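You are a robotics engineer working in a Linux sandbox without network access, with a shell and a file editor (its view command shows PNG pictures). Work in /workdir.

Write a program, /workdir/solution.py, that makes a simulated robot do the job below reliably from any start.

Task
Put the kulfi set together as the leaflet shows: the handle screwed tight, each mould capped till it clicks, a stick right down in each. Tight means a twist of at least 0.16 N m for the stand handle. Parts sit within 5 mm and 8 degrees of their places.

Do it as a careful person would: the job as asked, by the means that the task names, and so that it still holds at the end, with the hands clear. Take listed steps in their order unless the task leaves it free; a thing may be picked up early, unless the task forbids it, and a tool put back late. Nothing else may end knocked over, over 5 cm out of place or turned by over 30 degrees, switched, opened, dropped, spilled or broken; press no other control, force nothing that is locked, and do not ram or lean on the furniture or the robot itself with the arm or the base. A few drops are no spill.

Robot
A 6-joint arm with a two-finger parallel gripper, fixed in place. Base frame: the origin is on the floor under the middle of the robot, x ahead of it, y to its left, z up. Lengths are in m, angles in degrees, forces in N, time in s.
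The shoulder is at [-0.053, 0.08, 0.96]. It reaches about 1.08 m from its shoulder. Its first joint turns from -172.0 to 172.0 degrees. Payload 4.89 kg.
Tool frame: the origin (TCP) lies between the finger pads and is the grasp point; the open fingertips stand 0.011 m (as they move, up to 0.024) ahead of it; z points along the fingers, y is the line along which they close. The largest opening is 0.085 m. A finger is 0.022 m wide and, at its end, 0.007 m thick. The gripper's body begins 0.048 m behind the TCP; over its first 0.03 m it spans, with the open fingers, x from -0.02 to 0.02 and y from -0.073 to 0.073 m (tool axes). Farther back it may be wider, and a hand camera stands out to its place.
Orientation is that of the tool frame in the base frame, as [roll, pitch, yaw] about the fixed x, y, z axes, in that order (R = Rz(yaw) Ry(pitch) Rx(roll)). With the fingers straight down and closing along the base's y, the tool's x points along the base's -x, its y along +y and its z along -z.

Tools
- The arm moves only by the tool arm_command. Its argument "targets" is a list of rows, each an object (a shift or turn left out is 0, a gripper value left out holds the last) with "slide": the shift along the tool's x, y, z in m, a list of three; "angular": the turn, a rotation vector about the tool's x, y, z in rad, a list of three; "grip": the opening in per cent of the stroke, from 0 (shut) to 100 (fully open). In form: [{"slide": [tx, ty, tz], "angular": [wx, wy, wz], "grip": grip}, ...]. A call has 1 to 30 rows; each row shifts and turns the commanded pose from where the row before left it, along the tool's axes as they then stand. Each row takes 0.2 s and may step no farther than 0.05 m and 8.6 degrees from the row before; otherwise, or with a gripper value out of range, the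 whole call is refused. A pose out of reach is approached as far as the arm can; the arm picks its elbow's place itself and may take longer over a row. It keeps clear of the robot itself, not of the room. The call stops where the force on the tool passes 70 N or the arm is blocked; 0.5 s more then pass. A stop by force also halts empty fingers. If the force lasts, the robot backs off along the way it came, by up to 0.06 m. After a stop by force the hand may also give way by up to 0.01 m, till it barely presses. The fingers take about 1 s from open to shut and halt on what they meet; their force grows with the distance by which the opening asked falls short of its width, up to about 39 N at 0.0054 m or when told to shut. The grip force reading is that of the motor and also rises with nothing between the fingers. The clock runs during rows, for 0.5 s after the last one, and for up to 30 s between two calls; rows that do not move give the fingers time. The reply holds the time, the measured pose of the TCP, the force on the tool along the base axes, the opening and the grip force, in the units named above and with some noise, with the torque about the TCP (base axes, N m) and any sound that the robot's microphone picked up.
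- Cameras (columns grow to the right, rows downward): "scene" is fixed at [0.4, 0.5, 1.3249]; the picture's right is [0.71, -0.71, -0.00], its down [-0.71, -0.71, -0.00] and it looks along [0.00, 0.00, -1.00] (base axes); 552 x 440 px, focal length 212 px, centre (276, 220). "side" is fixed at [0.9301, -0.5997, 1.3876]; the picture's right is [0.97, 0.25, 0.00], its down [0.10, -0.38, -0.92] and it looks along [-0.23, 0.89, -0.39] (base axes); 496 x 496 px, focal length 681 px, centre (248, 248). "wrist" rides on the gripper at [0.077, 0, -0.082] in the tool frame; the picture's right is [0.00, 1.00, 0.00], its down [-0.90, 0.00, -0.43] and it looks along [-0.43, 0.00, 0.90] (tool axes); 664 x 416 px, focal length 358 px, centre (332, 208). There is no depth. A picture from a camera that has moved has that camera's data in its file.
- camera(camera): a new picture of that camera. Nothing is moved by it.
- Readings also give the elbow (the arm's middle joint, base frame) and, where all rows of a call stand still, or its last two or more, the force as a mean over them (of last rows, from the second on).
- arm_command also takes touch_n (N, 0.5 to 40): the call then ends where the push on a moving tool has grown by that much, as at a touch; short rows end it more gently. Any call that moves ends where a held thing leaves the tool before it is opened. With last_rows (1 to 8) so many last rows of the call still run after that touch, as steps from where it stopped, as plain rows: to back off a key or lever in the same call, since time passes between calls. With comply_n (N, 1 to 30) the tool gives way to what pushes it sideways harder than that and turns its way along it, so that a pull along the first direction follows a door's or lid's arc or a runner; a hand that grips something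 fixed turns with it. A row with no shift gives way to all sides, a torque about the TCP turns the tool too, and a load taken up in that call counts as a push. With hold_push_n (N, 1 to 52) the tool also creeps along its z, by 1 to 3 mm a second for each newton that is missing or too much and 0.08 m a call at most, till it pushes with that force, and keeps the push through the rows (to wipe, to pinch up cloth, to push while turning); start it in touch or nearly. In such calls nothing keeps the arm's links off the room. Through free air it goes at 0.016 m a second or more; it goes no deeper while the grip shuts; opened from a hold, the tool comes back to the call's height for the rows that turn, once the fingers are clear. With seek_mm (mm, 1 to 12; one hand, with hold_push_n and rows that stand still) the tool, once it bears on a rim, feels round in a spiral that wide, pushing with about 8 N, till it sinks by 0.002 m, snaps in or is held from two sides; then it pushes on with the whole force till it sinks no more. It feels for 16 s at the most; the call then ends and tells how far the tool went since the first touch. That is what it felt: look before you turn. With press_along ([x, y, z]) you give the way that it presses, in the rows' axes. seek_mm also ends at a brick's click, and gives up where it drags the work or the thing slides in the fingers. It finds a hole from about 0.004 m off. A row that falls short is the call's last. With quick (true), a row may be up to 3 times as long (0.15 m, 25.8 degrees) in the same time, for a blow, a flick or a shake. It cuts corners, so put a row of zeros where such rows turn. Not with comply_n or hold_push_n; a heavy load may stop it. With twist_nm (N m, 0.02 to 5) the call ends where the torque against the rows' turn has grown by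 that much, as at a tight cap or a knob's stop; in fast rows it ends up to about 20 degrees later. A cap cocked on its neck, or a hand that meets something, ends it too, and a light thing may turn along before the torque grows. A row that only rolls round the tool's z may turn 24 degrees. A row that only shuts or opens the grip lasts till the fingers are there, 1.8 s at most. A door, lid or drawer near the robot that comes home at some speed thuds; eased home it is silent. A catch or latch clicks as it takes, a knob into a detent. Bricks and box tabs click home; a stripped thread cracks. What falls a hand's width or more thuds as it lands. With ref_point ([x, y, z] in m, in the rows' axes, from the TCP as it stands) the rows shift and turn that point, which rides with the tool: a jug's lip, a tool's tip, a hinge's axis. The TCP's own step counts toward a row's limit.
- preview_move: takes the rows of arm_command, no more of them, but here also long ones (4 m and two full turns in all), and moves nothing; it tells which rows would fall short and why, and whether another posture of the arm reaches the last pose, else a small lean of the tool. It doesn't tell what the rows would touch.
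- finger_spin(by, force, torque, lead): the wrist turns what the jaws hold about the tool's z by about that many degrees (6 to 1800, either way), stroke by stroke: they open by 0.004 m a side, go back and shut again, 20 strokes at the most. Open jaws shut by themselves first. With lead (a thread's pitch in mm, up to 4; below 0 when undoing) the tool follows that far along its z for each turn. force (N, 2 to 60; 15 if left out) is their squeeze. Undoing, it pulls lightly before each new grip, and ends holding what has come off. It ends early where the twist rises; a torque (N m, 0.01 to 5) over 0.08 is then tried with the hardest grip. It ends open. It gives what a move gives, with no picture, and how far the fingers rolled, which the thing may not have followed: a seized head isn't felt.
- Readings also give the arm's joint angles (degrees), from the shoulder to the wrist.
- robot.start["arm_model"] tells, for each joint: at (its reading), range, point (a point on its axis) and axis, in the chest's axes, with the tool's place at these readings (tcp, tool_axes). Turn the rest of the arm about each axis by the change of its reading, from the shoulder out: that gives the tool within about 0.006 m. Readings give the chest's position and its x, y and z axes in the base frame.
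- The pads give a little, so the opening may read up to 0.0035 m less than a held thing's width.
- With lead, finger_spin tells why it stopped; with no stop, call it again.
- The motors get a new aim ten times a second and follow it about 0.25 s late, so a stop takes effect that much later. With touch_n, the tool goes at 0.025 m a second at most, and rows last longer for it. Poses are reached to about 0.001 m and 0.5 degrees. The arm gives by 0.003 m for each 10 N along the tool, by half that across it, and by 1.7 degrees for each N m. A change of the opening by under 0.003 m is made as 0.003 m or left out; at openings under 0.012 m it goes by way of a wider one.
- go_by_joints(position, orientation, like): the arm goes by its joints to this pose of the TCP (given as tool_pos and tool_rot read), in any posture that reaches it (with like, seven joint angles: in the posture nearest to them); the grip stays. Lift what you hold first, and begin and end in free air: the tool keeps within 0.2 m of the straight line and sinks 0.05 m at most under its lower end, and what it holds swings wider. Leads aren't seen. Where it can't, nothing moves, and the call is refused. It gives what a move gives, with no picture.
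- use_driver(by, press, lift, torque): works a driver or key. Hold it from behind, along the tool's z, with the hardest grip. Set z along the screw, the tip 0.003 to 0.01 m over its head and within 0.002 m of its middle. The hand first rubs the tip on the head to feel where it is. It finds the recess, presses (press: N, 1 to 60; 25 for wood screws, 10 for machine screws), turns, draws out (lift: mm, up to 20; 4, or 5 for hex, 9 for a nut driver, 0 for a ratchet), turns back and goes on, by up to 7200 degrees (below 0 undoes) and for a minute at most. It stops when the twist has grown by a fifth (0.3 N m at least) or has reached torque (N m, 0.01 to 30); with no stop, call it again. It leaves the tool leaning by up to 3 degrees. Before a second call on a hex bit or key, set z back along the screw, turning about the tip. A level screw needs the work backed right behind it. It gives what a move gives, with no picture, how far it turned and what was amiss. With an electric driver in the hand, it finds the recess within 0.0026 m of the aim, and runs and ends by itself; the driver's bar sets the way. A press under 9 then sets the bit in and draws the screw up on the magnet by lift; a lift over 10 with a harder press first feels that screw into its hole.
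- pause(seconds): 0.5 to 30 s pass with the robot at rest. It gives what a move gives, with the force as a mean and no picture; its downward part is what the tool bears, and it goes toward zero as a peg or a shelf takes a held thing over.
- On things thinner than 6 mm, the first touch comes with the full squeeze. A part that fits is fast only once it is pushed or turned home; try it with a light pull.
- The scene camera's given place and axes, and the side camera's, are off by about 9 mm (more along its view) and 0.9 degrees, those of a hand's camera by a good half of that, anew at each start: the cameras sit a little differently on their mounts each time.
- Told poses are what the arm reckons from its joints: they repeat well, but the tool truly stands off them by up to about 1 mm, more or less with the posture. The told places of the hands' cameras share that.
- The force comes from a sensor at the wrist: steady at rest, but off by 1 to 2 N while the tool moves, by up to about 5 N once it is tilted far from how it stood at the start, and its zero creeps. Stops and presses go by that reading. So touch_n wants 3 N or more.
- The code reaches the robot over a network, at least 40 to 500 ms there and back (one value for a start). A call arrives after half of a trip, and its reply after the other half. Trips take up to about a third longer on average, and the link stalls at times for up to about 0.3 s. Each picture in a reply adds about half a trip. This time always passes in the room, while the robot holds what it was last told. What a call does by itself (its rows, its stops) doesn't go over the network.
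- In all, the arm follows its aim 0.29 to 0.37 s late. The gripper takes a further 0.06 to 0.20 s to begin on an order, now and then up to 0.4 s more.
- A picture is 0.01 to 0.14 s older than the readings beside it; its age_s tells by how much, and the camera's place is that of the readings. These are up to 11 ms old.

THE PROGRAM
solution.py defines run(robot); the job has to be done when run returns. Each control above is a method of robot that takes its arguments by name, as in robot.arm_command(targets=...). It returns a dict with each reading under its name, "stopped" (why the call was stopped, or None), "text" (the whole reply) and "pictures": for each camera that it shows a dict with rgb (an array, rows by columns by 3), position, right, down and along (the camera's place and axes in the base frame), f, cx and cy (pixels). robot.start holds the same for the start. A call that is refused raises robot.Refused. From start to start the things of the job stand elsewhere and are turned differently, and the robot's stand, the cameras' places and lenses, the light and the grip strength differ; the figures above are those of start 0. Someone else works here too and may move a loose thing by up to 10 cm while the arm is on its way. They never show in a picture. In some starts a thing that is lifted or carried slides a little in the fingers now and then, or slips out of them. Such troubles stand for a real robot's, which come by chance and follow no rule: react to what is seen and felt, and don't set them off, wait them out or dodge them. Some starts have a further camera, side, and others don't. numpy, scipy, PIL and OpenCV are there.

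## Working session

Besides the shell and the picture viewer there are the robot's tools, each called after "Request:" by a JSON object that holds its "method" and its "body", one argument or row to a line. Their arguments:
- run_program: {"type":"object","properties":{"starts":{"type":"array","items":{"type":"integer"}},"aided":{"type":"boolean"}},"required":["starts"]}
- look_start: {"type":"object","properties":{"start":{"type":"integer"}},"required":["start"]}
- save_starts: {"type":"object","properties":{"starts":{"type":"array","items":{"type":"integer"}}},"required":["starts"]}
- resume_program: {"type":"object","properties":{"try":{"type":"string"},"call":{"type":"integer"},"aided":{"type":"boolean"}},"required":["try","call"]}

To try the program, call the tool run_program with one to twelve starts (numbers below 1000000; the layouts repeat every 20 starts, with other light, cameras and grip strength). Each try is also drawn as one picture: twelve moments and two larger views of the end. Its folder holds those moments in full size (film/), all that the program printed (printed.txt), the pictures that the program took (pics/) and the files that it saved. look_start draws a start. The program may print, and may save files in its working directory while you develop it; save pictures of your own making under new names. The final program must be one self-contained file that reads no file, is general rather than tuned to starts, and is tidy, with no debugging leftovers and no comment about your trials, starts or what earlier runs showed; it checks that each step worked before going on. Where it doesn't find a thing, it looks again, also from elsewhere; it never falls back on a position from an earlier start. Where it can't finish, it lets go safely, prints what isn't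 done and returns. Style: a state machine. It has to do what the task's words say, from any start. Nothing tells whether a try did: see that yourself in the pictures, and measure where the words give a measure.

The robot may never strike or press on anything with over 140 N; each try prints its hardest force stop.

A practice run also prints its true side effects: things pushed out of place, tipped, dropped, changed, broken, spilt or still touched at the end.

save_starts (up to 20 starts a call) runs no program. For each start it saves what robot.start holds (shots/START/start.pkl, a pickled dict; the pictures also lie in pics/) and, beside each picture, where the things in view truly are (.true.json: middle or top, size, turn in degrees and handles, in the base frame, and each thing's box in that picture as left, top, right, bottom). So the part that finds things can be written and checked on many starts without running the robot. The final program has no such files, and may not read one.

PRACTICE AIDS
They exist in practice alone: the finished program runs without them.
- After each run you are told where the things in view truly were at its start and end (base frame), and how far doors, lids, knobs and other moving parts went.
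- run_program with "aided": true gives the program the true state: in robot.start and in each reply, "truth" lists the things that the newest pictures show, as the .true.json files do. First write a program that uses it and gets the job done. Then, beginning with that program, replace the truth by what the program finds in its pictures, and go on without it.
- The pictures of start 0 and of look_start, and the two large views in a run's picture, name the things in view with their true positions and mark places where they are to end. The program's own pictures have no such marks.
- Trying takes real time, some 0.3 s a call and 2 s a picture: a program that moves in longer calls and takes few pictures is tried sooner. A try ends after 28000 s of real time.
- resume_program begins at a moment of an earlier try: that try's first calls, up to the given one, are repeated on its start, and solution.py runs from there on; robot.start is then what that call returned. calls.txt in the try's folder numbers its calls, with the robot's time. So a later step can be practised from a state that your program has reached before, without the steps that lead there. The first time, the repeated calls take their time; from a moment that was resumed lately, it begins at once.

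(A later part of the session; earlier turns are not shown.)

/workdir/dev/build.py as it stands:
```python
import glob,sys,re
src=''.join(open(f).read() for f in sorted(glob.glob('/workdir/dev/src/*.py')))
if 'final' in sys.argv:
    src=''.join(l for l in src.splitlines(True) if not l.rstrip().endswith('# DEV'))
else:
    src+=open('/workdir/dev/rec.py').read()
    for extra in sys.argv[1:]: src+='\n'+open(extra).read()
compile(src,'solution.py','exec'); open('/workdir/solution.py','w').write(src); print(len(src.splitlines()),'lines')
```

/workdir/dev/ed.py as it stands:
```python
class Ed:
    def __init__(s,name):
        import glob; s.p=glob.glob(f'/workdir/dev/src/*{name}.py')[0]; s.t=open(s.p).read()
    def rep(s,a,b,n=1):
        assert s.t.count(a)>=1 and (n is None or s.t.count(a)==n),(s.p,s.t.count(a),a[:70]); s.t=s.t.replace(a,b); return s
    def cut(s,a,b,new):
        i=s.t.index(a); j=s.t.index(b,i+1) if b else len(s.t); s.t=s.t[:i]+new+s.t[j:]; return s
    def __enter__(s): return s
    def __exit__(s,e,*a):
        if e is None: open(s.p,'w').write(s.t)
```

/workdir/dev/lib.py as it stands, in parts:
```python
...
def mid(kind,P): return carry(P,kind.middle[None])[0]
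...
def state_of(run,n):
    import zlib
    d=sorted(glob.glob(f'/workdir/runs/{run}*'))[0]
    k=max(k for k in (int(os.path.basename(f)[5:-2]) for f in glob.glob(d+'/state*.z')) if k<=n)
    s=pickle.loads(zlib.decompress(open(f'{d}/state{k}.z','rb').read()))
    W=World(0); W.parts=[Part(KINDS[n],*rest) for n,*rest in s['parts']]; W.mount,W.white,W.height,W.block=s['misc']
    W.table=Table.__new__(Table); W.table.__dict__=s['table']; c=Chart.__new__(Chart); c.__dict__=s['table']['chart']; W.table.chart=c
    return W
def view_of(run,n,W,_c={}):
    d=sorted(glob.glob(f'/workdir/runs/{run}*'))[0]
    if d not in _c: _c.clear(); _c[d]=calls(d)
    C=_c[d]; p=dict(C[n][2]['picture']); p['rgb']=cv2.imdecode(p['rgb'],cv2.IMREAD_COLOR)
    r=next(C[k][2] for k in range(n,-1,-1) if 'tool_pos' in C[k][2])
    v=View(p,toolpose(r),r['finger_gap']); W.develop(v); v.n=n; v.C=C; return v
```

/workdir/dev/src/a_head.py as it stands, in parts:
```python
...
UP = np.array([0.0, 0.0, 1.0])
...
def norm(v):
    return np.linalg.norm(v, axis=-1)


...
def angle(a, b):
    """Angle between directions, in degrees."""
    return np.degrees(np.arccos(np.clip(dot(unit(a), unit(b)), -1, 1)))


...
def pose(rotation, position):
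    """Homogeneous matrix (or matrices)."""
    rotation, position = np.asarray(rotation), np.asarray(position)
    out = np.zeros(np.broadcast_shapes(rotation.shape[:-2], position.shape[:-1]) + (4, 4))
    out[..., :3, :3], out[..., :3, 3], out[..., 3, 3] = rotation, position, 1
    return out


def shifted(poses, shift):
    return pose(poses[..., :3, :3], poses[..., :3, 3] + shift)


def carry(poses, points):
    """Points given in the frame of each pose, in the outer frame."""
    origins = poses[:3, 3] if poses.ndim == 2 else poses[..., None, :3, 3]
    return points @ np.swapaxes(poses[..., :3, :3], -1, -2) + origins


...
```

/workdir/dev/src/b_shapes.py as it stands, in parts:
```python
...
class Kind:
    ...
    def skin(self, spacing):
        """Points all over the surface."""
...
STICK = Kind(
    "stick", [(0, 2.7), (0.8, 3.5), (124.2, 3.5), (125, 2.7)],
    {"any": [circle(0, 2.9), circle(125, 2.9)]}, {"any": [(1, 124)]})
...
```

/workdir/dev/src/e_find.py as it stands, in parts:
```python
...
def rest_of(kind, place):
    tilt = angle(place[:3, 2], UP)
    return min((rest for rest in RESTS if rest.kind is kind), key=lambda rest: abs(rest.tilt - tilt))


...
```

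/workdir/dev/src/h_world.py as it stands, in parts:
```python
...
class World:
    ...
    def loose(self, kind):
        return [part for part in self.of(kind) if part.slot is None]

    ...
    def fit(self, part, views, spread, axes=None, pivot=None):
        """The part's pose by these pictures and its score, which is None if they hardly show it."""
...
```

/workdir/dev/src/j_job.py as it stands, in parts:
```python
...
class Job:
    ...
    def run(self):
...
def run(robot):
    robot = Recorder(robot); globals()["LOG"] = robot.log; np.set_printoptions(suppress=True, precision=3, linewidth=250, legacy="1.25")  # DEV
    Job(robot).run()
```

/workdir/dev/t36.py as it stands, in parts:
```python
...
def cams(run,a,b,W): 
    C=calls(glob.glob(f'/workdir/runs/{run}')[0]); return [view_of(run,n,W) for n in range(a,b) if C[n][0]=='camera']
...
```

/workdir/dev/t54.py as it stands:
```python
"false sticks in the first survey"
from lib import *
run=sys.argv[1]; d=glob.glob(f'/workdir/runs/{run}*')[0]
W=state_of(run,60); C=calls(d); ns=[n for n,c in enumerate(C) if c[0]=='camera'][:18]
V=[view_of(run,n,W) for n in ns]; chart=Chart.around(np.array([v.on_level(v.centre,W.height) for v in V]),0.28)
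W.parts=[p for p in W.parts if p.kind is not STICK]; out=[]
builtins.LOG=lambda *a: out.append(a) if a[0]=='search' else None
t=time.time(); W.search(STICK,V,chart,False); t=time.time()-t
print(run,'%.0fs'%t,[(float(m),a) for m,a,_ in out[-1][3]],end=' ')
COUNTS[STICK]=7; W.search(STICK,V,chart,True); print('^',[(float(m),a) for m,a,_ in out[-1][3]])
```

```bash
cd /workdir/dev; cp final_v1.py ../solution.py; for r in 502 507 511; do echo == $r; grep -n "set aside\|not put back\|SETBACK\|# home" ../runs/040_start$r/log.txt | cut -c1-150; done; grep -n "#" ../runs/040_start507/log.txt | awk -F: '$1>0' | sed -n '/set aside stick/,$p' | grep -v "refit stick [0-5]" | cut -c1-200 | head -90
```

```text
== 502
106:   # SETBACK forced
113:   # not put back forced
118:   # set aside plate [0.845 0.259 0.79 ]
162:   # SETBACK the plate slipped out of the fingers
223:   # SETBACK forced
229:   # not put back forced
234:   # set aside handle [0.289 0.698 0.789]
386:   # SETBACK forced
392:   # not put back forced
397:   # set aside mould [0.841 0.269 0.841]
520:   # SETBACK the mould slipped out of the fingers
651:   # SETBACK forced
657:   # not put back forced
661:   # set aside cap [0.842 0.27  0.798]
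869:   # SETBACK forced
876:   # not put back forced
880:   # set aside stick [0.285 0.687 0.821]
== 507
74:   # SETBACK forced
81:   # not put back forced
86:   # set aside plate [0.735 0.199 0.789]
168:   # SETBACK forced
175:   # not put back forced
180:   # set aside handle [0.523 0.667 0.789]
333:   # SETBACK forced
340:   # not put back forced
344:   # set aside mould [0.519 0.667 0.842]
557:   # SETBACK forced
563:   # not put back forced
567:   # set aside cap [0.518 0.666 0.797]
776:   # SETBACK forced
783:   # not put back forced
788:   # set aside stick [0.478 0.708 0.819]
791:   # home
923:   # SETBACK no grip on the stick was found
940:   # SETBACK no grip on the stick was found
959:   # SETBACK no grip on the stick was found
1015:   # SETBACK no grip on the stick was found
1034:   # SETBACK no grip on the stick was found
== 511
58:   # SETBACK the stand is not where it was
97:   # SETBACK forced
104:   # not put back forced
109:   # set aside plate [0.876 0.096 0.786]
193:   # SETBACK forced
199:   # not put back forced
203:   # set aside handle [0.478 0.73  0.79 ]
364:   # SETBACK forced
370:   # not put back forced
374:   # set aside mould [0.485 0.736 0.839]
578:   # SETBACK forced
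585:   # not put back forced
590:   # set aside cap [0.486 0.735 0.796]
797:   # SETBACK forced
803:   # not put back forced
807:   # set aside stick [0.643 0.627 0.816]
788:   # set aside stick [0.478 0.708 0.819]
791:   # home
803:   # refit plate 0 3 0.5252262610036614 [-0.411  0.248  0.131] [-0.019  0.02   0.153]
808:   # search stick 1 [(0.23, 90, array([0.514, 0.668, 0.762])), (0.13, 89, array([0.527, 0.658, 0.762])), (0.12, 87, array([0.492, 0.686, 0.76 ])), (0.09, 87, array([0.538, 0.648, 0.767])), (0.04, 
816:   # refit plate 0 3 0.5176459723370823 [-0.124 -0.324 -0.174] [ 0.054 -0.008  0.324]
817:   # refit stick None 3 0.5660869132202149 [-0.163 -0.128  0.923] [-0.158  0.229  0.001]
818:   # STATE STICK
825:   # refit stick None 2 0.6986160176110464 [ 0.103  0.04  -0.474] [0.19  0.169 0.   ]
826:   # way stick [0.156 0.759 0.83 ] cost 0.8272044320465695 slot 5 width 0.007 pitch 4.999999999999919 tilts [5.262064514270805, 4.999999999999919]
830:   # refit stick None 1 0.5576478946030364 [-0.043  0.478  0.006] [-0.094  0.169  0.001]
832:   # reached stick [ 0.075  0.037 -0.6  ]
834:   # refit stick None 1 0.5598395639892298 [ 0.223  0.209 -0.011] [ 0.119 -0.075 -0.   ]
841:   # held stick [0.734 0.751 0.763 0.773] [-0.219 -0.119 -0.064] [ 0.006 -0.034 -0.003]
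842:   # refit cap 5 1 0.6438659235892521 [ 0.326 -0.21   0.017] [ 0.029 -0.009 -0.   ]
843:   # offer [0. 0. 0.]
846:   # lowered stick 5.0 True [-0.148  0.517 -0.279]
851:   # STATE STICK
858:   # refit stick None 2 0.6998889681707018 [ 0.073  0.009 -0.442] [-0.182  0.874 -0.001]
859:   # way stick [0.18  0.791 0.83 ] cost 0.8104434077526346 slot 2 width 0.007 pitch 0.0 tilts [0.13027427356389593, 0.0]
863:   # refit stick None 1 0.5362786210506746 [0.031 0.173 0.02 ] [-0.093  0.203 -0.   ]
865:   # reached stick [ 0.32   0.131 -0.429]
867:   # refit stick None 1 0.5391047182477968 [ 0.048 -0.151  0.004] [-0.054 -0.118 -0.   ]
873:   # held stick [0.701 0.713 0.712 0.708] [-0.254  0.268  0.404] [ 0.206 -0.028 -0.001]
874:   # refit cap 2 1 0.6150328403477044 [0.764 0.798 0.042] [ 0.029 -0.032  0.   ]
875:   # offer [0. 0. 0.]
878:   # lowered stick 5.0 True [-0.158  0.055 -0.581]
883:   # STATE STICK
890:   # refit stick None 2 0.7057166561341851 [ 0.337  0.301 -1.473] [ 0.036 -0.007  0.001]
891:   # way stick [0.133 0.726 0.83 ] cost 0.8000807566469925 slot 4 width 0.007 pitch 0.0 tilts [0.31485768689675636, 0.0]
895:   # refit stick None 1 0.5798713916245374 [ 0.439  0.269 -0.002] [-0.041 -0.097 -0.002]
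897:   # reached stick [ 0.46   0.424 -0.36 ]
899:   # refit stick None 1 0.5975822076502332 [-0.334 -0.177  0.01 ] [-0.306  0.089 -0.   ]
905:   # held stick [0.682 0.682 0.682 0.673] [-0.596 -0.078  0.055] [ 0.222 -0.097  0.   ]
906:   # refit cap 4 1 0.6293667156814757 [ 0.139 -0.109  0.042] [ 0.007 -0.042  0.   ]
907:   # offer [0. 0. 0.]
910:   # lowered stick 5.0 True [ 0.247  0.501 -0.344]
915:   # STATE STICK
922:   # refit stick None 2 0.7047199232117517 [-0.061 -0.127  0.297] [-0.07   0.322 -0.001]
923:   # SETBACK no grip on the stick was found
924:   # STATE RECOVER
931:   # refit plate 0 3 0.5057589551263673 [0.123 0.293 0.187] [ 0.023 -0.003 -0.318]
933:   # search stick 1 [(0.23, 90, array([0.514, 0.668, 0.762])), (0.13, 89, array([0.526, 0.658, 0.762])), (0.13, 88, array([0.492, 0.686, 0.761])), (0.08, 90, array([0.538, 0.648, 0.762])), (0.02, 
934:   # STATE STICK
939:   # refit stick None 2 0.6855408227345792 [ 0.195  0.185 -0.779] [ 0.015  0.397 -0.001]
940:   # SETBACK no grip on the stick was found
941:   # STATE RECOVER
949:   # refit plate 0 3 0.5140602904739683 [-0.025  0.109  0.041] [-0.003  0.004 -0.041]
951:   # search stick 1 [(0.22, 90, array([0.514, 0.668, 0.762])), (0.11, 88, array([0.492, 0.686, 0.761])), (0.09, 90, array([0.538, 0.648, 0.762])), (0.03, 91, array([0.558, 0.632, 0.763])), (0.01, 
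952:   # STATE STICK
958:   # refit stick None 2 0.6981444285550736 [ 0.051 -0.067 -0.159] [-0.032  0.316 -0.001]
959:   # SETBACK no grip on the stick was found
960:   # STATE RECOVER
967:   # refit plate 0 3 0.5067721363134643 [-0.055 -0.074 -0.123] [ 0.008  0.019 -0.007]
969:   # search stick 1 [(0.23, 90, array([0.514, 0.668, 0.762])), (0.11, 88, array([0.525, 0.658, 0.766])), (0.11, 88, array([0.492, 0.686, 0.761])), (0.09, 87, array([0.538, 0.647, 0.768])), (0.04, 
970:   # STATE STICK
975:   # refit stick None 2 0.6899023507979725 [-0.138  0.043  0.021] [ 0.014 -0.029  0.001]
976:   # way stick [0.514 0.668 0.762] cost 8.890317756872388 slot None width 0.007 pitch 95.0 tilts [4.731944595382083, 4.999999999999992]
980:   # refit stick None 1 0.715824187022177 [ 0.78  -0.783 -0.117] [ 0.088 -0.109 -0.001]
982:   # reached stick [ 0.575 -0.067  0.044]
984:   # refit stick None 1 0.6817261455310885 [-0.483  0.54  -0.208] [ 0.046 -0.157  0.   ]
991:   # held stick [0.57  0.579 0.639 0.628] [ 0.046  0.187 -0.03 ] [-0.219 -0.022  0.006]
992:   # offer [0. 0. 0.]
995:   # lowered stick 5.0 True [ 0.305  0.187 -1.433]
1006:   # refit plate 0 3 0.4585933162821002 [0.702 0.02  0.384] [ 0.05  -0.011  0.03 ]
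1008:   # search stick 1 [(0.27, 90, array([0.648, 0.567, 0.762])), (0.12, 89, array([0.666, 0.548, 0.762])), (0.12, 89, array([0.624, 0.59 , 0.763])), (0.08, 89, array([0.678, 0.536, 0.762])), (0.04,
1009:   # STATE STICK
1014:   # refit stick None 2 0.7444563916949113 [ 0.08  -0.058 -1.608] [-0.075 -0.778  0.001]
1015:   # SETBACK no grip on the stick was found
1016:   # STATE RECOVER
1024:   # refit plate 0 3 0.42308896180177985 [ 0.116 -0.171  0.325] [ 0.031 -0.028 -0.097]
1026:   # search stick 1 [(0.26, 90, array([0.648, 0.566, 0.762])), (0.14, 90, array([0.658, 0.556, 0.762])), (0.12, 90, array([0.624, 0.59 , 0.763])), (0.08, 89, array([0.677, 0.537, 0.762])), (0.02,
1027:   # STATE STICK
1033:   # refit stick None 2 0.726819066412124 [-0.028  0.234 -2.303] [-0.129 -0.897 -0.003]
1034:   # SETBACK no grip on the stick was found
1035:   # STATE RECOVER
1043:   # refit plate 0 3 0.4456833824355216 [-0.112  0.003  0.244] [ 0.003 -0.024 -0.057]
1045:   # search stick 1 [(0.25, 90, array([0.647, 0.566, 0.762])), (0.12, 91, array([0.633, 0.581, 0.762])), (0.1, 89, array([0.668, 0.546, 0.762])), (0.05, 90, array([0.614, 0.601, 0.763])), (0.02, 
1046:   # STATE STICK
1052:   # refit stick None 2 0.7405278529599423 [-0.022  0.072 -0.632] [-0.031 -0.219 -0.   ]
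1053:   # way stick [0.647 0.567 0.762] cost 3.5117375244626787 slot 3 width 0.007 pitch 65.0 tilts [24.84444524106192, 65.0]
1057:   # refit stick None 1 0.7786461007795015 [ 0.047 -0.8    0.279] [ 0.054  0.231 -0.   ]
1059:   # reached stick [ 0.368 -0.185  0.647]
1061:   # refit stick None 1 0.7882499702843934 [-0.006  0.31  -0.126] [-0.036 -0.113 -0.   ]
1069:   # held stick [0.651 0.662 0.666 0.671] [-0.54  -0.454  0.212] [-0.158 -0.168  0.023]
1070:   # refit cap 3 1 None [0. 0. 0.] [0. 0. 0.]
1071:   # offer [0. 0. 0.]
1074:   # lowered stick 5.0 True [-0.061 -0.159 -0.752]
1079:   # STATE CHECK
1087:   # refit plate 0 3 0.560588929292644 [-0.702 -0.161 -0.798] [-0.016  0.005  0.568]
1088:   # refit cap 0 3 0.5650006043683229 [ 0.741 -0.335 -0.312] [-0.019 -0.013  0.   ]
```

```bash
cd /workdir/dev; cat > e62.py <<'EOF'
from ed import Ed
with Ed('h_world') as e:
    e.rep('''        place, score = fit.run(part.pose)
''','''        place, score = fit.run(part.pose)
        if part.kind is STICK:      # so thin a thing must not be taken to lie below the cloth
            place = shifted(place, max(0, self.height - carry(place, STICK.skin(0.006))[:, 2].min()) * UP)
''')
EOF
python e62.py; echo "dict(drops=dict(cap=1,stick=3,mould=1),patience=10,f=(0.5,1.45),seed=5)" > drops.txt; python build.py x3.py
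```

```text
2139 lines
```

Request:
{"method": "run_program", "body": {
  "starts": [520,523,528,532,537]
}}

```text
start 520: the program ran to its end; ended at 1194 s after 642 calls; force stops 0; side effects: none; picture: runs/041_start520/film.png
truly, at the start (base frame, m): kulfi stand middle [0.582, 0.657, 0.796], turned 31.0 degrees; mould plate middle [0.22, 0.87, 0.784], turned 56.0 degrees; kulfi mould middle [0.706, 0.271, 0.805], turned -44.0 degrees; bamboo stick middle [0.305, 0.684, 0.83], turned -46.0 degrees; kulfi mould middle [0.756, 0.323, 0.805], turned -44.0 degrees; bamboo stick middle [0.334, 0.712, 0.83], turned -46.0 degrees; kulfi mould middle [0.824, 0.371, 0.805], turned -160.0 degrees; bamboo stick middle [0.363, 0.74, 0.83], turned -46.0 degrees; kulfi mould middle [0.759, 0.22, 0.805], turned -44.0 degrees; bamboo stick middle [0.332, 0.657, 0.83], turned -46.0 degrees; kulfi mould middle [0.816, 0.249, 0.805], turned 42.0 degrees; bamboo stick middle [0.361, 0.685, 0.83], turned -46.0 degrees; kulfi mould middle [0.935, 0.358, 0.776], turned 139.0 degrees; bamboo stick middle [0.389, 0.712, 0.83], turned -46.0 degrees; stand handle middle [0.403, 0.8, 0.781], turned 5.0 degrees; mould cap middle [0.599, 0.374, 0.779], turned -44.0 degrees
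truly, at the end (base frame, m): kulfi stand middle [0.582, 0.657, 0.796], turned 31.0 degrees; mould plate middle [0.582, 0.657, 0.811], turned -29.0 degrees; kulfi mould middle [0.523, 0.69, 0.804], turned -39.0 degrees; bamboo stick middle [0.523, 0.69, 0.833], turned -87.0 degrees; kulfi mould middle [0.637, 0.69, 0.804], turned -55.0 degrees; bamboo stick middle [0.581, 0.721, 0.833], turned -177.0 degrees; kulfi mould middle [0.581, 0.722, 0.804], turned -124.0 degrees; bamboo stick middle [0.639, 0.623, 0.833], turned -113.0 degrees; kulfi mould middle [0.524, 0.622, 0.804], turned -20.0 degrees; bamboo stick middle [0.637, 0.69, 0.833], turned -104.0 degrees; kulfi mould middle [0.639, 0.623, 0.804], turned 67.0 degrees; bamboo stick middle [0.581, 0.591, 0.833], turned 7.0 degrees; kulfi mould middle [0.581, 0.591, 0.804], turned -79.0 degrees; bamboo stick middle [0.524, 0.621, 0.834], turned -102.0 degrees; stand handle middle [0.582, 0.657, 0.87], turned -16.0 degrees; mould cap middle [0.639, 0.623, 0.845], turned -62.0 degrees
mould: the mould slipped out of the fingers
cap: the cap slipped out of the fingers
stick: the stick slipped out of the fingers
stick: the stick can't be set down as it is held
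stick: the stick slipped out of the fingers
stick: the stick slipped out of the fingers
The kulfi set is put together.

start 523: the program ran to its end; ended at 1225 s after 538 calls; force stops 0; side effects: none; picture: runs/041_start523/film.png
truly, at the start (base frame, m): kulfi stand middle [0.416, 0.702, 0.796], turned -163.0 degrees; mould plate middle [0.049, 0.947, 0.783], turned 25.0 degrees; kulfi mould middle [0.644, 0.408, 0.805], turned -102.0 degrees; bamboo stick middle [0.17, 0.781, 0.83], turned -48.0 degrees; kulfi mould middle [0.666, 0.472, 0.805], turned -41.0 degrees; bamboo stick middle [0.199, 0.808, 0.83], turned -48.0 degrees; kulfi mould middle [0.715, 0.54, 0.805], turned 2.0 degrees; bamboo stick middle [0.229, 0.834, 0.83], turned -48.0 degrees; kulfi mould middle [0.676, 0.326, 0.805], turned 9.0 degrees; bamboo stick middle [0.195, 0.753, 0.83], turned -48.0 degrees; kulfi mould middle [0.776, 0.363, 0.776], turned 57.0 degrees; bamboo stick middle [0.225, 0.779, 0.83], turned -48.0 degrees; kulfi mould middle [0.769, 0.478, 0.805], turned -41.0 degrees; bamboo stick middle [0.254, 0.806, 0.83], turned -48.0 degrees; stand handle middle [0.315, 0.904, 0.778], turned -49.0 degrees; mould cap middle [0.507, 0.515, 0.779], turned -41.0 degrees
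truly, at the end (base frame, m): kulfi stand middle [0.416, 0.702, 0.796], turned -163.0 degrees; mould plate middle [0.416, 0.703, 0.811], turned -42.0 degrees; kulfi mould middle [0.368, 0.746, 0.804], turned -127.0 degrees; bamboo stick middle [0.403, 0.637, 0.833], turned -70.0 degrees; kulfi mould middle [0.429, 0.766, 0.804], turned -34.0 degrees; bamboo stick middle [0.353, 0.681, 0.833], turned -65.0 degrees; kulfi mould middle [0.479, 0.723, 0.804], turned 51.0 degrees; bamboo stick middle [0.465, 0.658, 0.833], turned -24.0 degrees; kulfi mould middle [0.402, 0.637, 0.804], turned 66.0 degrees; bamboo stick middle [0.368, 0.746, 0.833], turned -31.0 degrees; kulfi mould middle [0.465, 0.658, 0.804], turned -69.0 degrees; bamboo stick middle [0.479, 0.723, 0.833], turned 94.0 degrees; kulfi mould middle [0.354, 0.681, 0.804], turned -10.0 degrees; bamboo stick middle [0.43, 0.766, 0.833], turned -58.0 degrees; stand handle middle [0.416, 0.702, 0.87], turned -41.0 degrees; mould cap middle [0.368, 0.746, 0.845], turned 18.0 degrees
mould: the mould slipped out of the fingers
cap: the cap slipped out of the fingers
stick: the stick slipped out of the fingers
stick: the stick slipped out of the fingers
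stick: the stick slipped out of the fingers
The kulfi set is put together.

start 528: the program ran to its end; ended at 1411 s after 648 calls; force stops 0; side effects: none; picture: runs/041_start528/film.png
truly, at the start (base frame, m): kulfi stand middle [0.51, 0.789, 0.796], turned -23.0 degrees; mould plate middle [0.095, 0.976, 0.782], turned 148.0 degrees; kulfi mould middle [0.651, 0.444, 0.805], turned -50.0 degrees; bamboo stick middle [0.246, 0.824, 0.83], turned -36.0 degrees; kulfi mould middle [0.706, 0.49, 0.805], turned -50.0 degrees; bamboo stick middle [0.27, 0.857, 0.83], turned -36.0 degrees; kulfi mould middle [0.773, 0.517, 0.805], turned 0.0 degrees; bamboo stick middle [0.293, 0.889, 0.83], turned -36.0 degrees; kulfi mould middle [0.683, 0.36, 0.805], turned -111.0 degrees; bamboo stick middle [0.277, 0.802, 0.83], turned -36.0 degrees; kulfi mould middle [0.756, 0.419, 0.805], turned -71.0 degrees; bamboo stick middle [0.301, 0.834, 0.83], turned -36.0 degrees; kulfi mould middle [0.819, 0.469, 0.805], turned 34.0 degrees; bamboo stick middle [0.324, 0.867, 0.83], turned -36.0 degrees; stand handle middle [0.307, 0.942, 0.781], turned -151.0 degrees; mould cap middle [0.556, 0.559, 0.779], turned -50.0 degrees
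truly, at the end (base frame, m): kulfi stand middle [0.49, 0.752, 0.796], turned -24.0 degrees; mould plate middle [0.49, 0.752, 0.811], turned 96.0 degrees; kulfi mould middle [0.431, 0.778, 0.804], turned -51.0 degrees; bamboo stick middle [0.497, 0.686, 0.834], turned -57.0 degrees; kulfi mould middle [0.498, 0.687, 0.804], turned 7.0 degrees; bamboo stick middle [0.431, 0.778, 0.833], turned -73.0 degrees; kulfi mould middle [0.483, 0.818, 0.804], turned 72.0 degrees; bamboo stick middle [0.549, 0.725, 0.834], turned 0.0 degrees; kulfi mould middle [0.436, 0.712, 0.804], turned -94.0 degrees; bamboo stick middle [0.436, 0.712, 0.833], turned 60.0 degrees; kulfi mould middle [0.55, 0.725, 0.804], turned -77.0 degrees; bamboo stick middle [0.483, 0.817, 0.833], turned -104.0 degrees; kulfi mould middle [0.543, 0.791, 0.804], turned 71.0 degrees; bamboo stick middle [0.543, 0.791, 0.833], turned -134.0 degrees; stand handle middle [0.49, 0.752, 0.87], turned -63.0 degrees; mould cap middle [0.543, 0.791, 0.845], turned -24.0 degrees
mould: the mould slipped out of the fingers
cap: the cap slipped out of the fingers
stick: the stick slipped out of the fingers
stick: the stick slipped out of the fingers
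stick: the stick slipped out of the fingers
The kulfi set is put together.

start 532: the program ran to its end; ended at 1187 s after 635 calls; force stops 0; side effects: none; picture: runs/041_start532/film.png
truly, at the start (base frame, m): kulfi stand middle [0.421, 0.739, 0.796], turned 45.0 degrees; mould plate middle [0.073, 0.944, 0.786], turned 167.0 degrees; kulfi mould middle [0.581, 0.362, 0.805], turned 31.0 degrees; bamboo stick middle [0.177, 0.79, 0.83], turned -47.0 degrees; kulfi mould middle [0.641, 0.448, 0.805], turned -45.0 degrees; bamboo stick middle [0.206, 0.817, 0.83], turned -47.0 degrees; kulfi mould middle [0.703, 0.522, 0.805], turned 39.0 degrees; bamboo stick middle [0.236, 0.844, 0.83], turned -47.0 degrees; kulfi mould middle [0.683, 0.275, 0.776], turned 34.0 degrees; bamboo stick middle [0.203, 0.762, 0.83], turned -47.0 degrees; kulfi mould middle [0.765, 0.36, 0.776], turned -156.0 degrees; bamboo stick middle [0.232, 0.789, 0.83], turned -47.0 degrees; kulfi mould middle [0.759, 0.478, 0.805], turned -53.0 degrees; bamboo stick middle [0.261, 0.816, 0.83], turned -47.0 degrees; stand handle middle [0.273, 0.9, 0.781], turned -76.0 degrees; mould cap middle [0.468, 0.485, 0.779], turned -110.0 degrees
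truly, at the end (base frame, m): kulfi stand middle [0.421, 0.739, 0.796], turned 45.0 degrees; mould plate middle [0.421, 0.74, 0.811], turned 105.0 degrees; kulfi mould middle [0.485, 0.722, 0.804], turned 110.0 degrees; bamboo stick middle [0.375, 0.691, 0.833], turned -63.0 degrees; kulfi mould middle [0.403, 0.803, 0.804], turned 4.0 degrees; bamboo stick middle [0.436, 0.675, 0.833], turned -62.0 degrees; kulfi mould middle [0.468, 0.787, 0.804], turned 116.0 degrees; bamboo stick middle [0.484, 0.722, 0.834], turned -119.0 degrees; kulfi mould middle [0.358, 0.756, 0.804], turned 169.0 degrees; bamboo stick middle [0.358, 0.757, 0.833], turned -121.0 degrees; kulfi mould middle [0.436, 0.675, 0.804], turned 91.0 degrees; bamboo stick middle [0.403, 0.802, 0.833], turned -10.0 degrees; kulfi mould middle [0.375, 0.692, 0.804], turned -31.0 degrees; bamboo stick middle [0.467, 0.786, 0.834], turned -40.0 degrees; stand handle middle [0.421, 0.739, 0.87], turned -53.0 degrees; mould cap middle [0.403, 0.803, 0.845], turned -79.0 degrees
mould: the mould slipped out of the fingers
cap: the cap slipped out of the fingers
stick: the stick slipped out of the fingers
stick: the stick slipped out of the fingers
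stick: the stick slipped out of the fingers
The kulfi set is put together.

start 537: the program ran to its end; ended at 1091 s after 603 calls; force stops 0; side effects: none; picture: runs/041_start537/film.png
truly, at the start (base frame, m): kulfi stand middle [0.54, 0.635, 0.796], turned 31.0 degrees; mould plate middle [0.267, 0.849, 0.787], turned -150.0 degrees; kulfi mould middle [0.656, 0.276, 0.805], turned -30.0 degrees; bamboo stick middle [0.301, 0.674, 0.83], turned -45.0 degrees; kulfi mould middle [0.725, 0.348, 0.805], turned 54.0 degrees; bamboo stick middle [0.329, 0.702, 0.83], turned -45.0 degrees; kulfi mould middle [0.805, 0.428, 0.805], turned 154.0 degrees; bamboo stick middle [0.357, 0.731, 0.83], turned -45.0 degrees; kulfi mould middle [0.771, 0.216, 0.797], turned -123.0 degrees; bamboo stick middle [0.328, 0.647, 0.83], turned -45.0 degrees; kulfi mould middle [0.797, 0.314, 0.805], turned 65.0 degrees; bamboo stick middle [0.356, 0.676, 0.83], turned -45.0 degrees; kulfi mould middle [0.872, 0.417, 0.776], turned 142.0 degrees; bamboo stick middle [0.384, 0.704, 0.83], turned -45.0 degrees; stand handle middle [0.455, 0.79, 0.778], turned 72.0 degrees; mould cap middle [0.575, 0.419, 0.779], turned 125.0 degrees
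truly, at the end (base frame, m): kulfi stand middle [0.54, 0.635, 0.796], turned 31.0 degrees; mould plate middle [0.541, 0.635, 0.811], turned -150.0 degrees; kulfi mould middle [0.596, 0.602, 0.804], turned 64.0 degrees; bamboo stick middle [0.596, 0.602, 0.833], turned -92.0 degrees; kulfi mould middle [0.54, 0.699, 0.804], turned -14.0 degrees; bamboo stick middle [0.539, 0.699, 0.833], turned -56.0 degrees; kulfi mould middle [0.597, 0.667, 0.804], turned -155.0 degrees; bamboo stick middle [0.481, 0.667, 0.834], turned -108.0 degrees; kulfi mould middle [0.541, 0.567, 0.804], turned -96.0 degrees; bamboo stick middle [0.596, 0.667, 0.833], turned -97.0 degrees; kulfi mould middle [0.482, 0.667, 0.804], turned 82.0 degrees; bamboo stick middle [0.485, 0.602, 0.833], turned 72.0 degrees; kulfi mould middle [0.485, 0.602, 0.804], turned 92.0 degrees; bamboo stick middle [0.541, 0.567, 0.833], turned -161.0 degrees; stand handle middle [0.54, 0.635, 0.87], turned -25.0 degrees; mould cap middle [0.596, 0.602, 0.845], turned 119.0 degrees
mould: the mould slipped out of the fingers
cap: the cap slipped out of the fingers
stick: the stick slipped out of the fingers
stick: the stick slipped out of the fingers
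stick: the stick slipped out of the fingers
The kulfi set is put together.
```

```bash
cd /workdir/dev; python build.py final; L=../runs/041_start520/log.txt; n=$(grep -n "can't be set down" $L | cut -d: -f1); sed -n "$((n-32)),$((n+75))p" $L | grep -v "camera $" | grep -v "refit stick [0-5]" | cut -c1-190
```

```text
2054 lines
   # search stick 1 [(0.11, 91, array([0.498, 0.765, 0.775])), (0.05, 71, array([0.509, 0.753, 0.799])), (0.04, 90, array([0.484, 0.774, 0.776])), (0.01, 90, array([0.523, 0.748, 0.774]))]
   # STATE STICK
422 arm_command 4  [0.5019, 0.7647, 0.9005] j6 59.8 F [0.3, 0.0, 0.3] Mz 0.01 g 0.0 27.7 t 819.4  
424 arm_command 17  [0.4958, 0.769, 0.9005] j6 -60.0 F [-0.1, 0.1, 0.0] Mz 0.01 g 0.0 27.4 t 823.9  
   # refit stick None 2 0.5738589823407684 [-1.489  1.431 -3.939] [ 0.217 -2.67  -0.014]
   # way stick [0.496 0.766 0.774] cost 4.972609544593146 slot 5 width 0.007 pitch 70.00000000000001 tilts [22.103999516431745, 70.00000000000001]
426 arm_command 7  [0.4436, 0.7952, 0.9013] j6 -84.2 F [0.9, -0.1, -0.1] Mz -0.03 g 0.0 27.8 t 826.9  
427 arm_command 1  [0.4437, 0.7951, 0.9014] j6 -84.2 F [0.9, -0.1, -0.1] Mz -0.03 g 0.016 0.0 t 828.1  
428 arm_command 4  [0.4465, 0.7998, 0.8393] j6 -84.2 F [0.3, 0.7, 1.0] Mz -0.03 g 0.016 0.0 t 829.7  
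   # refit stick None 1 0.6777328440717504 [-4.296 -5.08  -0.068] [-2.979  0.073  0.096]
430 arm_command 10 {'touch_n': 4} [0.4586, 0.7906, 0.798] j6 -82.1 F [0.5, 0.2, 0.5] Mz -0.02 g 0.016 0.1 t 832.6  
   # reached stick [-0.01   0.47   0.254]
   # refit stick None 1 0.5522031374239664 [0.452 0.262 0.027] [ 0.24  -0.03  -0.009]
432 arm_command 3 {'touch_n': 3} [0.4584, 0.7906, 0.7941] j6 -82.1 F [1.2, 0.3, 1.1] Mz -0.04 g 0.016 0.1 t 834.2 stopped in row 3: the force on the tool changed by as much as was asked; the
433 arm_command 1  [0.4584, 0.7906, 0.7943] j6 -82.1 F [0.9, 0.1, 1.4] Mz -0.03 g 0.0067 33.3 t 835.7  
434 arm_command 4  [0.4584, 0.7905, 0.8343] j6 -82.1 F [1.1, 0.5, -0.1] Mz -0.06 g 0.0067 32.8 t 837.3  
435 arm_command 6  [0.4427, 0.7592, 1.0033] j6 -82.2 F [0.1, 0.2, 0.6] Mz -0.02 g 0.0067 33.1 t 839.3  
436 arm_command 18  [0.5083, 0.6074, 1.0033] j6 0.1 F [3.4, -1.7, 0.9] Mz 0.5 g 0.0067 32.7 t 843.6  
   # held stick [0.431 0.47  0.796 0.812] [  6.852   0.285 -31.368] [ -0.064 -14.885  -0.035]
   # refit cap 5 1 None [0. 0. 0.] [0. 0. 0.]
   # offer [0. 0. 0.]
   # SETBACK the stick can't be set down as it is held
   # STATE RECOVER
438 arm_command 3  [0.5085, 0.6076, 1.0129] j6 0.0 F [3.4, -1.1, 0.3] Mz 0.43 g 0.0067 33.1 t 845.3  
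439 arm_command 17  [0.452, 0.7654, 1.0133] j6 -87.4 F [0.7, -0.5, 0.3] Mz 0.0 g 0.0067 33.3 t 849.5  
440 arm_command 7  [0.4628, 0.7878, 0.8443] j6 -87.1 F [1.0, 0.3, 0.7] Mz -0.01 g 0.0067 32.9 t 851.6  
   # held stick [0.759 0.758 0.744 0.735] [ 0.029  0.506 -0.271] [-0.184 -0.06  -0.009]
   # offer [0. 0. 0.]
442 arm_command 2  [0.463, 0.7874, 0.8364] j6 -87.6 F [0.2, 0.3, 0.1] Mz 0.01 g 0.0067 32.9 t 853.2  
443 arm_command 11 {'touch_n': 5.0} [0.4635, 0.7875, 0.7934] j6 -87.5 F [0.7, -0.1, 1.1] Mz 0.02 g 0.0063 32.2 t 856.0 stopped in row 11: the force on the tool changed by as much as was aske
   # lowered stick 5.0 True [ 0.718  0.04  -1.674]
444 arm_command 1  [0.4635, 0.7875, 0.7933] j6 -87.5 F [0.9, -0.5, 0.4] Mz 0.0 g 0.016 0.1 t 857.1  
445 arm_command 4  [0.4589, 0.7914, 0.8376] j6 -87.1 F [0.3, -0.8, 0.5] Mz 0.01 g 0.016 0.1 t 858.7  
446 arm_command 5  [0.4543, 0.7818, 0.9619] j6 -87.2 F [0.2, 0.0, 0.6] Mz 0.0 g 0.016 0.0 t 860.5  
447 arm_command 7  [0.5169, 0.5866, 0.962] j6 -71.5 F [0.6, 0.6, 0.2] Mz 0.01 g 0.016 0.1 t 862.6  
449 arm_command 10  [0.4928, 0.5926, 0.9623] j6 -0.1 F [0.9, 0.5, 0.1] Mz 0.01 g 0.016 0.0 t 865.7  
451 arm_command 10  [0.4889, 0.6167, 0.9617] j6 71.6 F [0.2, -0.6, 0.1] Mz 0.01 g 0.016 0.1 t 868.8  
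   # refit plate 0 3 0.4823493801762303 [ 0.171 -0.252  0.374] [-0.011  0.016  0.013]
   # refit stick None 3 0.5683585426156494 [ 9.391 10.232 10.414] [ 7.322 -4.392 -0.612]
   # STATE STICK
453 arm_command 5  [0.5019, 0.7621, 0.9615] j6 59.8 F [-0.4, -0.1, 0.1] Mz 0.02 g 0.016 0.0 t 871.1  
454 arm_command 3  [0.5047, 0.7665, 0.9098] j6 59.9 F [0.4, -0.3, 0.1] Mz 0.0 g 0.016 0.0 t 872.4  
456 arm_command 17  [0.4987, 0.7716, 0.9097] j6 -59.8 F [0.3, -0.2, 0.1] Mz 0.01 g 0.016 0.0 t 876.9  
   # refit stick None 2 0.753559480074154 [-7.015 -6.546  3.35 ] [-5.325 -3.518  0.551]
   # way stick [0.497 0.765 0.784] cost 4.577457410878628 slot 5 width 0.007 pitch 65.0 tilts [35.958571650848384, 65.0]
458 arm_command 8  [0.4309, 0.8017, 0.9101] j6 -78.8 F [1.4, -0.1, 0.4] Mz -0.05 g 0.016 0.1 t 880.1  
459 arm_command 4  [0.431, 0.8015, 0.8365] j6 -78.7 F [1.2, -0.5, 1.0] Mz 0.0 g 0.016 0.1 t 881.7  
   # refit stick None 1 0.6972101183852509 [-1.711 -0.243  0.002] [-0.368  0.015  0.069]
461 arm_command 10 {'touch_n': 4} [0.4531, 0.7907, 0.8006] j6 -80.7 F [0.9, 0.8, 0.9] Mz -0.09 g 0.016 0.0 t 884.7  
   # reached stick [-0.743 -0.271  0.186]
   # refit stick None 1 0.5830236980113277 [-0.204 -0.153  0.12 ] [-0.133 -0.072  0.024]
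463 arm_command 3 {'touch_n': 3} [0.4532, 0.7903, 0.795] j6 -80.8 F [1.1, 0.3, 1.7] Mz -0.04 g 0.016 0.0 t 886.2  
464 arm_command 1  [0.4538, 0.7906, 0.7945] j6 -80.8 F [1.5, -0.4, 1.1] Mz 0.0 g 0.0067 33.8 t 887.5  
465 arm_command 3  [0.4535, 0.7903, 0.8195] j6 -80.8 F [1.6, -0.5, 0.0] Mz -0.03 g 0.0067 32.9 t 888.9  
466 arm_command 6  [0.4511, 0.7852, 1.0058] j6 -80.8 F [1.2, 0.1, 0.0] Mz -0.08 g 0.0067 33.3 t 890.9  
467 arm_command 18  [0.5104, 0.6084, 1.0057] j6 0.2 F [2.5, -1.9, 0.4] Mz 0.42 g 0.0067 33.4 t 895.2  
   # held stick [0.559 0.646 0.764 0.762] [  4.704   0.235 -12.73 ] [-0.973 -6.963 -0.198]
   # refit cap 5 1 None [0. 0. 0.] [0. 0. 0.]
   # offer [0. 0. 0.]
469 arm_command 2  [0.5113, 0.6099, 0.9688] j6 0.0 F [3.2, -1.6, 0.5] Mz 0.49 g 0.0067 33.2 t 896.8  
470 arm_command 21 {'touch_n': 5.0} [0.5112, 0.6091, 0.8773] j6 0.0 F [3.8, -2.0, 1.5] Mz 0.6 g 0.0067 33.0 t 901.5 stopped in row 21: the force on the tool changed by as much as was asked; 
   # lowered stick 5.0 True [ 0.462 -0.243  0.051]
471 arm_command 1  [0.5112, 0.609, 0.8772] j6 0.0 F [3.4, -2.4, 0.4] Mz 0.59 g 0.0168 0.0 t 902.6  
472 arm_command 4  [0.4797, 0.5794, 0.891] j6 0.0 F [3.1, -1.7, 0.4] Mz 0.49 g 0.0168 0.1 t 904.2  
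   # STATE STICK
   # way stick [0.361 0.684 0.832] cost 1.3288644996463472 slot 2 width 0.007 pitch 15.000000000000018 tilts [14.896623506923305, 15.000000000000018]
474 arm_command 3  [0.4801, 0.5796, 0.9402] j6 0.0 F [3.7, -1.8, -0.2] Mz 0.54 g 0.0168 0.0 t 906.4  
475 arm_command 9  [0.3515, 0.672, 0.94] j6 2.3 F [1.1, -1.2, -0.1] Mz 0.07 g 0.0168 0.0 t 908.9  
   # refit stick None 1 0.578528687484395 [0.584 0.398 0.018] [-0.278 -0.078 -0.001]
477 arm_command 11 {'touch_n': 4} [0.3594, 0.6817, 0.897] j6 2.2 F [1.2, -1.5, 0.3] Mz 0.08 g 0.0168 0.0 t 912.1  
   # reached stick [ 0.137 -0.456 -0.012]
   # refit stick None 1 0.5458030501461154 [-0.029  0.567 -0.048] [ 0.18  -0.101  0.001]
479 arm_command 1  [0.3595, 0.6818, 0.8974] j6 2.2 F [1.1, -1.0, 1.1] Mz 0.08 g 0.0067 33.3 t 913.7  
480 arm_command 4  [0.3595, 0.6815, 0.9325] j6 2.2 F [1.0, -1.6, -0.7] Mz 0.07 g 0.0067 33.0 t 915.3  
481 arm_command 4  [0.3595, 0.6818, 1.0252] j6 2.2 F [0.2, -0.4, -0.1] Mz 0.02 g 0.0067 33.3 t 916.9  
482 arm_command 3  [0.4106, 0.6912, 1.0249] j6 1.1 F [0.7, -0.9, 0.7] Mz 0.04 g 0.0067 33.5 t 918.2  
   # DROP stick 1.12 0.128
483 arm_command 1  [0.4106, 0.6912, 1.025] j6 1.6 F [0.6, -0.8, 0.5] Mz 0.04 g 0.0147 0.1 t 919.3  
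484 pause 0 {'seconds': 1} [0.4106, 0.6912, 1.025] j6 1.6 F [0.6, -0.9, 0.4] Mz 0.06 g 0.0147 0.0 t 920.9  
485 arm_command 1  [0.4106, 0.6912, 1.025] j6 1.6 F [0.8, -0.8, 0.5] Mz 0.05 g 0.0 28.4 t 922.2  
   # SETBACK the stick slipped out of the fingers
   # STATE RECOVER
486 arm_command 10  [0.3901, 0.6977, 1.0248] j6 71.6 F [1.1, -0.4, 0.3] Mz 0.01 g 0.0 27.3 t 925.0  
487 arm_command 4  [0.3896, 0.6975, 0.9626] j6 71.5 F [0.4, -0.2, 0.8] Mz 0.02 g 0.0 26.9 t 926.5  
```

```bash
cd /workdir/dev; cat > t55.py <<'EOF'
from lib import *
import re
for d in sorted(glob.glob('/workdir/runs/04[01]*')):
    run=os.path.basename(d); L=open(d+'/log.txt').read().splitlines(); cams=[]
    for l in L:
        m=re.match(r'(\d+) camera',l)
        if m: cams.append(int(m.group(1)))
        if l.startswith('   # refit stick None 2'):
            W=state_of(run,cams[-2]); V=[view_of(run,n,W) for n in cams[-2:]]
            ps=[p for p in W.loose(STICK) if p.pose[2,2]<0.995]
            if not ps: continue
            p=min(ps,key=lambda p:norm(p.middle-V[0].eye)); out=[]
            for spread in (rest_of(STICK,p.pose).spread,(4,2,5,0,6,4),(6,3,6,0,8,4)):
                P,s=W.fit(p,V,spread); out.append(f"{s or 0:.2f} t{angle(P[:3,2],UP):3.0f} z{mid(STICK,P)[2]*1000:.0f} d{norm(mid(STICK,P)-p.middle)*1000:2.0f}")
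            print(run[-3:],cams[-1],f"{angle(p.pose[:3,2],UP):3.0f}",' | '.join(out))
EOF
python t55.py
```

```text
502 613  90 0.73 t 90 z764 d 0 | 0.73 t 90 z764 d 0 | 0.73 t 90 z764 d 0
507 556  90 0.70 t 90 z763 d 1 | 0.70 t 90 z763 d 1 | 0.70 t 90 z763 d 1
507 578  90 0.70 t 91 z764 d 3 | 0.70 t 91 z765 d 3 | 0.70 t 92 z765 d 3
507 599  91 0.71 t 91 z764 d 4 | 0.71 t 92 z765 d 5 | 0.70 t 92 z765 d 5
507 620  91 0.70 t 91 z765 d 6 | 0.71 t 92 z765 d 6 | 0.71 t 92 z765 d 6
507 630  90 0.69 t 91 z764 d 2 | 0.69 t 92 z765 d 3 | 0.69 t 92 z765 d 4
507 642  90 0.70 t 90 z764 d 2 | 0.70 t 90 z763 d 1 | 0.70 t 90 z763 d 1
507 652  90 0.69 t 90 z763 d 2 | 0.69 t 90 z763 d 2 | 0.69 t 90 z763 d 2
507 679  90 0.74 t 89 z764 d 2 | 0.75 t 89 z764 d 2 | 0.75 t 89 z764 d 2
507 691  90 0.73 t 89 z764 d 2 | 0.73 t 89 z764 d 2 | 0.73 t 89 z764 d 2
507 703  90 0.74 t 90 z763 d 1 | 0.74 t 90 z763 d 1 | 0.74 t 90 z763 d 1
511 561  89 0.69 t 90 z761 d 1 | 0.69 t 90 z761 d 1 | 0.70 t 90 z761 d 1
520 425  91 0.57 t 88 z774 d 2 | 0.64 t 83 z780 d 5 | 0.75 t 76 z787 d13
520 457  97 0.75 t100 z784 d 4 | 0.79 t103 z786 d 5 | 0.80 t104 z787 d 6
520 498  69 0.71 t 68 z790 d 3 | 0.71 t 68 z790 d 3 | 0.71 t 68 z790 d 2
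520 541  90 0.53 t 90 z765 d 0 | 0.53 t 90 z765 d 0 | 0.52 t 90 z765 d 0
520 571  90 0.68 t 90 z765 d 1 | 0.67 t 90 z765 d 1 | 0.68 t 90 z765 d 1
528 544  90 0.57 t 89 z765 d 1 | 0.57 t 89 z765 d 1 | 0.59 t 90 z764 d 0
528 573  90 0.65 t 90 z764 d 1 | 0.65 t 90 z764 d 1 | 0.65 t 90 z764 d 1
537 421  90 0.71 t 90 z764 d 1 | 0.71 t 90 z764 d 1 | 0.71 t 90 z764 d 1
537 461  90 0.74 t 90 z771 d 1 | 0.73 t 90 z771 d 1 | 0.74 t 90 z771 d 1
537 491  90 0.66 t 90 z764 d 1 | 0.66 t 90 z764 d 1 | 0.66 t 90 z764 d 1
537 531  90 0.69 t 90 z773 d 1 | 0.69 t 90 z773 d 1 | 0.69 t 90 z773 d 1
```

```bash
cd /workdir/dev; cat > e63.py <<'EOF'
from ed import Ed
with Ed('e_find') as e:
    e.rep('(4,), None, "bamboo", (3, 2, 3, 0, 3, 4), 0.4)','(4,), None, "bamboo", (6, 3, 6, 0, 8, 4), 0.42)')
    e.rep('(24,), None, "bamboo", (5, 3, 5, 0, 8, 4), 0.48)','(24,), None, "bamboo", (6, 3, 6, 0, 8, 4), 0.48)')
EOF
python e63.py; ls ../runs | grep -E "^0(27|28|29|30)" | xargs -P 2 -n 1 python t54.py; grep -h "search stick" ../runs/04[01]*/log.txt | grep -v "stick 6" | sed 's/, array([^)]*)//g' | cut -c1-110
```

```text
027_start403 5s [(0.17, 0), (0.17, 0), (0.17, 0), (0.15, 0), (0.11, 0), (0.1, 0)] ^ []
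027_start401 6s [(0.2, 0), (0.2, 0), (0.19, 0), (0.18, 0), (0.18, 0), (0.17, 0)] ^ []
027_start407 5s [(0.2, 0), (0.19, 0), (0.18, 0), (0.17, 0), (0.13, 0), (0.12, 0)] ^ []
027_start409 5s [(0.16, 0), (0.11, 0), (0.11, 0), (0.1, 0), (0.08, 0), (0.03, 1)] ^ []
027_start414 6s [(0.22, 0), (0.22, 0), (0.15, 0), (0.13, 0), (0.13, 0), (0.11, 0)] ^ []
028_start410 5s [(0.22, 0), (0.21, 0), (0.17, 0), (0.12, 0), (0.12, 0), (0.1, 1)] ^ []
028_start411 5s [(0.2, 0), (0.15, 0), (0.14, 0), (0.11, 0), (0.1, 0), (0.08, 0)] ^ []
028_start412 9s [(0.2, 0), (0.18, 0), (0.14, 0), (0.1, 0), (0.09, 0), (0.08, 0)] ^ []
028_start415 9s [(0.14, 0), (0.14, 0), (0.14, 0), (0.13, 0), (0.1, 0), (0.08, 0)] ^ []
028_start416 7s [(0.15, 1), (0.13, 0), (0.13, 0), (0.12, 0), (0.1, 0), (0.09, 1)] ^ []
029_start400 7s [(0.21, 0), (0.18, 0), (0.17, 0), (0.15, 0), (0.13, 0), (0.1, 0)] ^ []
029_start402 4s [(0.2, 0), (0.18, 0), (0.16, 0), (0.15, 0), (0.12, 0), (0.12, 0)] ^ []
029_start404 5s [(0.24, 0), (0.22, 0), (0.17, 0), (0.17, 0), (0.15, 0), (0.13, 0)] ^ []
029_start405 5s [(0.23, 0), (0.21, 0), (0.17, 0), (0.15, 0), (0.12, 0), (0.1, 1)] ^ []
029_start406 5s [(0.15, 0), (0.13, 0), (0.13, 0), (0.13, 1), (0.13, 0), (0.12, 0)] ^ []
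030_start408 6s [(0.23, 0), (0.19, 0), (0.17, 0), (0.16, 0), (0.15, 0), (0.12, 0)] ^ []
030_start413 4s [(0.17, 0), (0.16, 1), (0.15, 0), (0.15, 0), (0.13, 0), (0.13, 0)] ^ []
030_start418 6s [(0.2, 0), (0.19, 0), (0.16, 0), (0.16, 0), (0.13, 0), (0.12, 0)] ^ []
030_start417 7s [(0.17, 0), (0.15, 0), (0.14, 0), (0.12, 0), (0.12, 1), (0.1, 0)] ^ []
030_start419 4s [(0.24, 0), (0.23, 0), (0.18, 0), (0.18, 0), (0.16, 0), (0.15, 0)] ^ []
   # search stick 1 [(0.3, 90), (0.13, 90), (0.08, 90)]
   # search stick 1 [(0.23, 90), (0.13, 89), (0.12, 87), (0.09, 87), (0.04, 90), (0.0, 90)]
   # search stick 1 [(0.23, 90), (0.13, 89), (0.13, 88), (0.08, 90), (0.02, 92), (0.02, 89), (0.01, 91)]
   # search stick 1 [(0.22, 90), (0.11, 88), (0.09, 90), (0.03, 91), (0.01, 90)]
   # search stick 1 [(0.23, 90), (0.11, 88), (0.11, 88), (0.09, 87), (0.04, 88)]
   # search stick 1 [(0.27, 90), (0.12, 89), (0.12, 89), (0.08, 89), (0.04, 86), (0.01, 89)]
   # search stick 1 [(0.26, 90), (0.14, 90), (0.12, 90), (0.08, 89), (0.02, 89), (0.01, 88)]
   # search stick 1 [(0.25, 90), (0.12, 91), (0.1, 89), (0.05, 90), (0.02, 89)]
   # search stick 1 [(0.23, 90), (0.09, 91), (0.07, 90), (0.02, 90)]
   # search stick 1 [(0.11, 91), (0.05, 71), (0.04, 90), (0.01, 90)]
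   # search stick 1 [(0.22, 69), (0.03, 71)]
   # search stick 1 [(0.13, 90), (0.05, 89), (0.02, 92)]
   # search stick 1 [(0.3, 90), (0.23, 55), (0.17, 90), (0.07, 91), (0.07, 90), (0.02, 92)]
   # search stick 1 [(0.18, 2), (0.05, 4)]
   # search stick 1 [(0.17, 3), (0.04, 4)]
   # search stick 1 [(0.2, 1), (0.06, 3), (0.02, 3)]
   # search stick 1 [(0.14, 3)]
   # search stick 1 [(0.15, 1)]
   # search stick 1 [(0.22, 90), (0.14, 0), (0.13, 91), (0.11, 91), (0.07, 92), (0.02, 1)]
   # search stick 1 [(0.27, 90), (0.15, 90), (0.1, 90), (0.06, 90), (0.02, 89)]
   # search stick 1 [(0.15, 1)]
   # search stick 1 [(0.18, 0)]
   # search stick 1 [(0.17, 1)]
   # search stick 1 [(0.31, 90), (0.19, 89), (0.18, 90), (0.05, 90)]
   # search stick 1 [(0.35, 90), (0.24, 90), (0.23, 91), (0.2, 91)]
   # search stick 1 [(0.29, 90), (0.17, 91), (0.13, 90), (0.02, 89)]
   # search stick 1 [(0.23, 90), (0.15, 90), (0.14, 89), (0.11, 0), (0.09, 91), (0.06, 90), (0.01, 89)]
```

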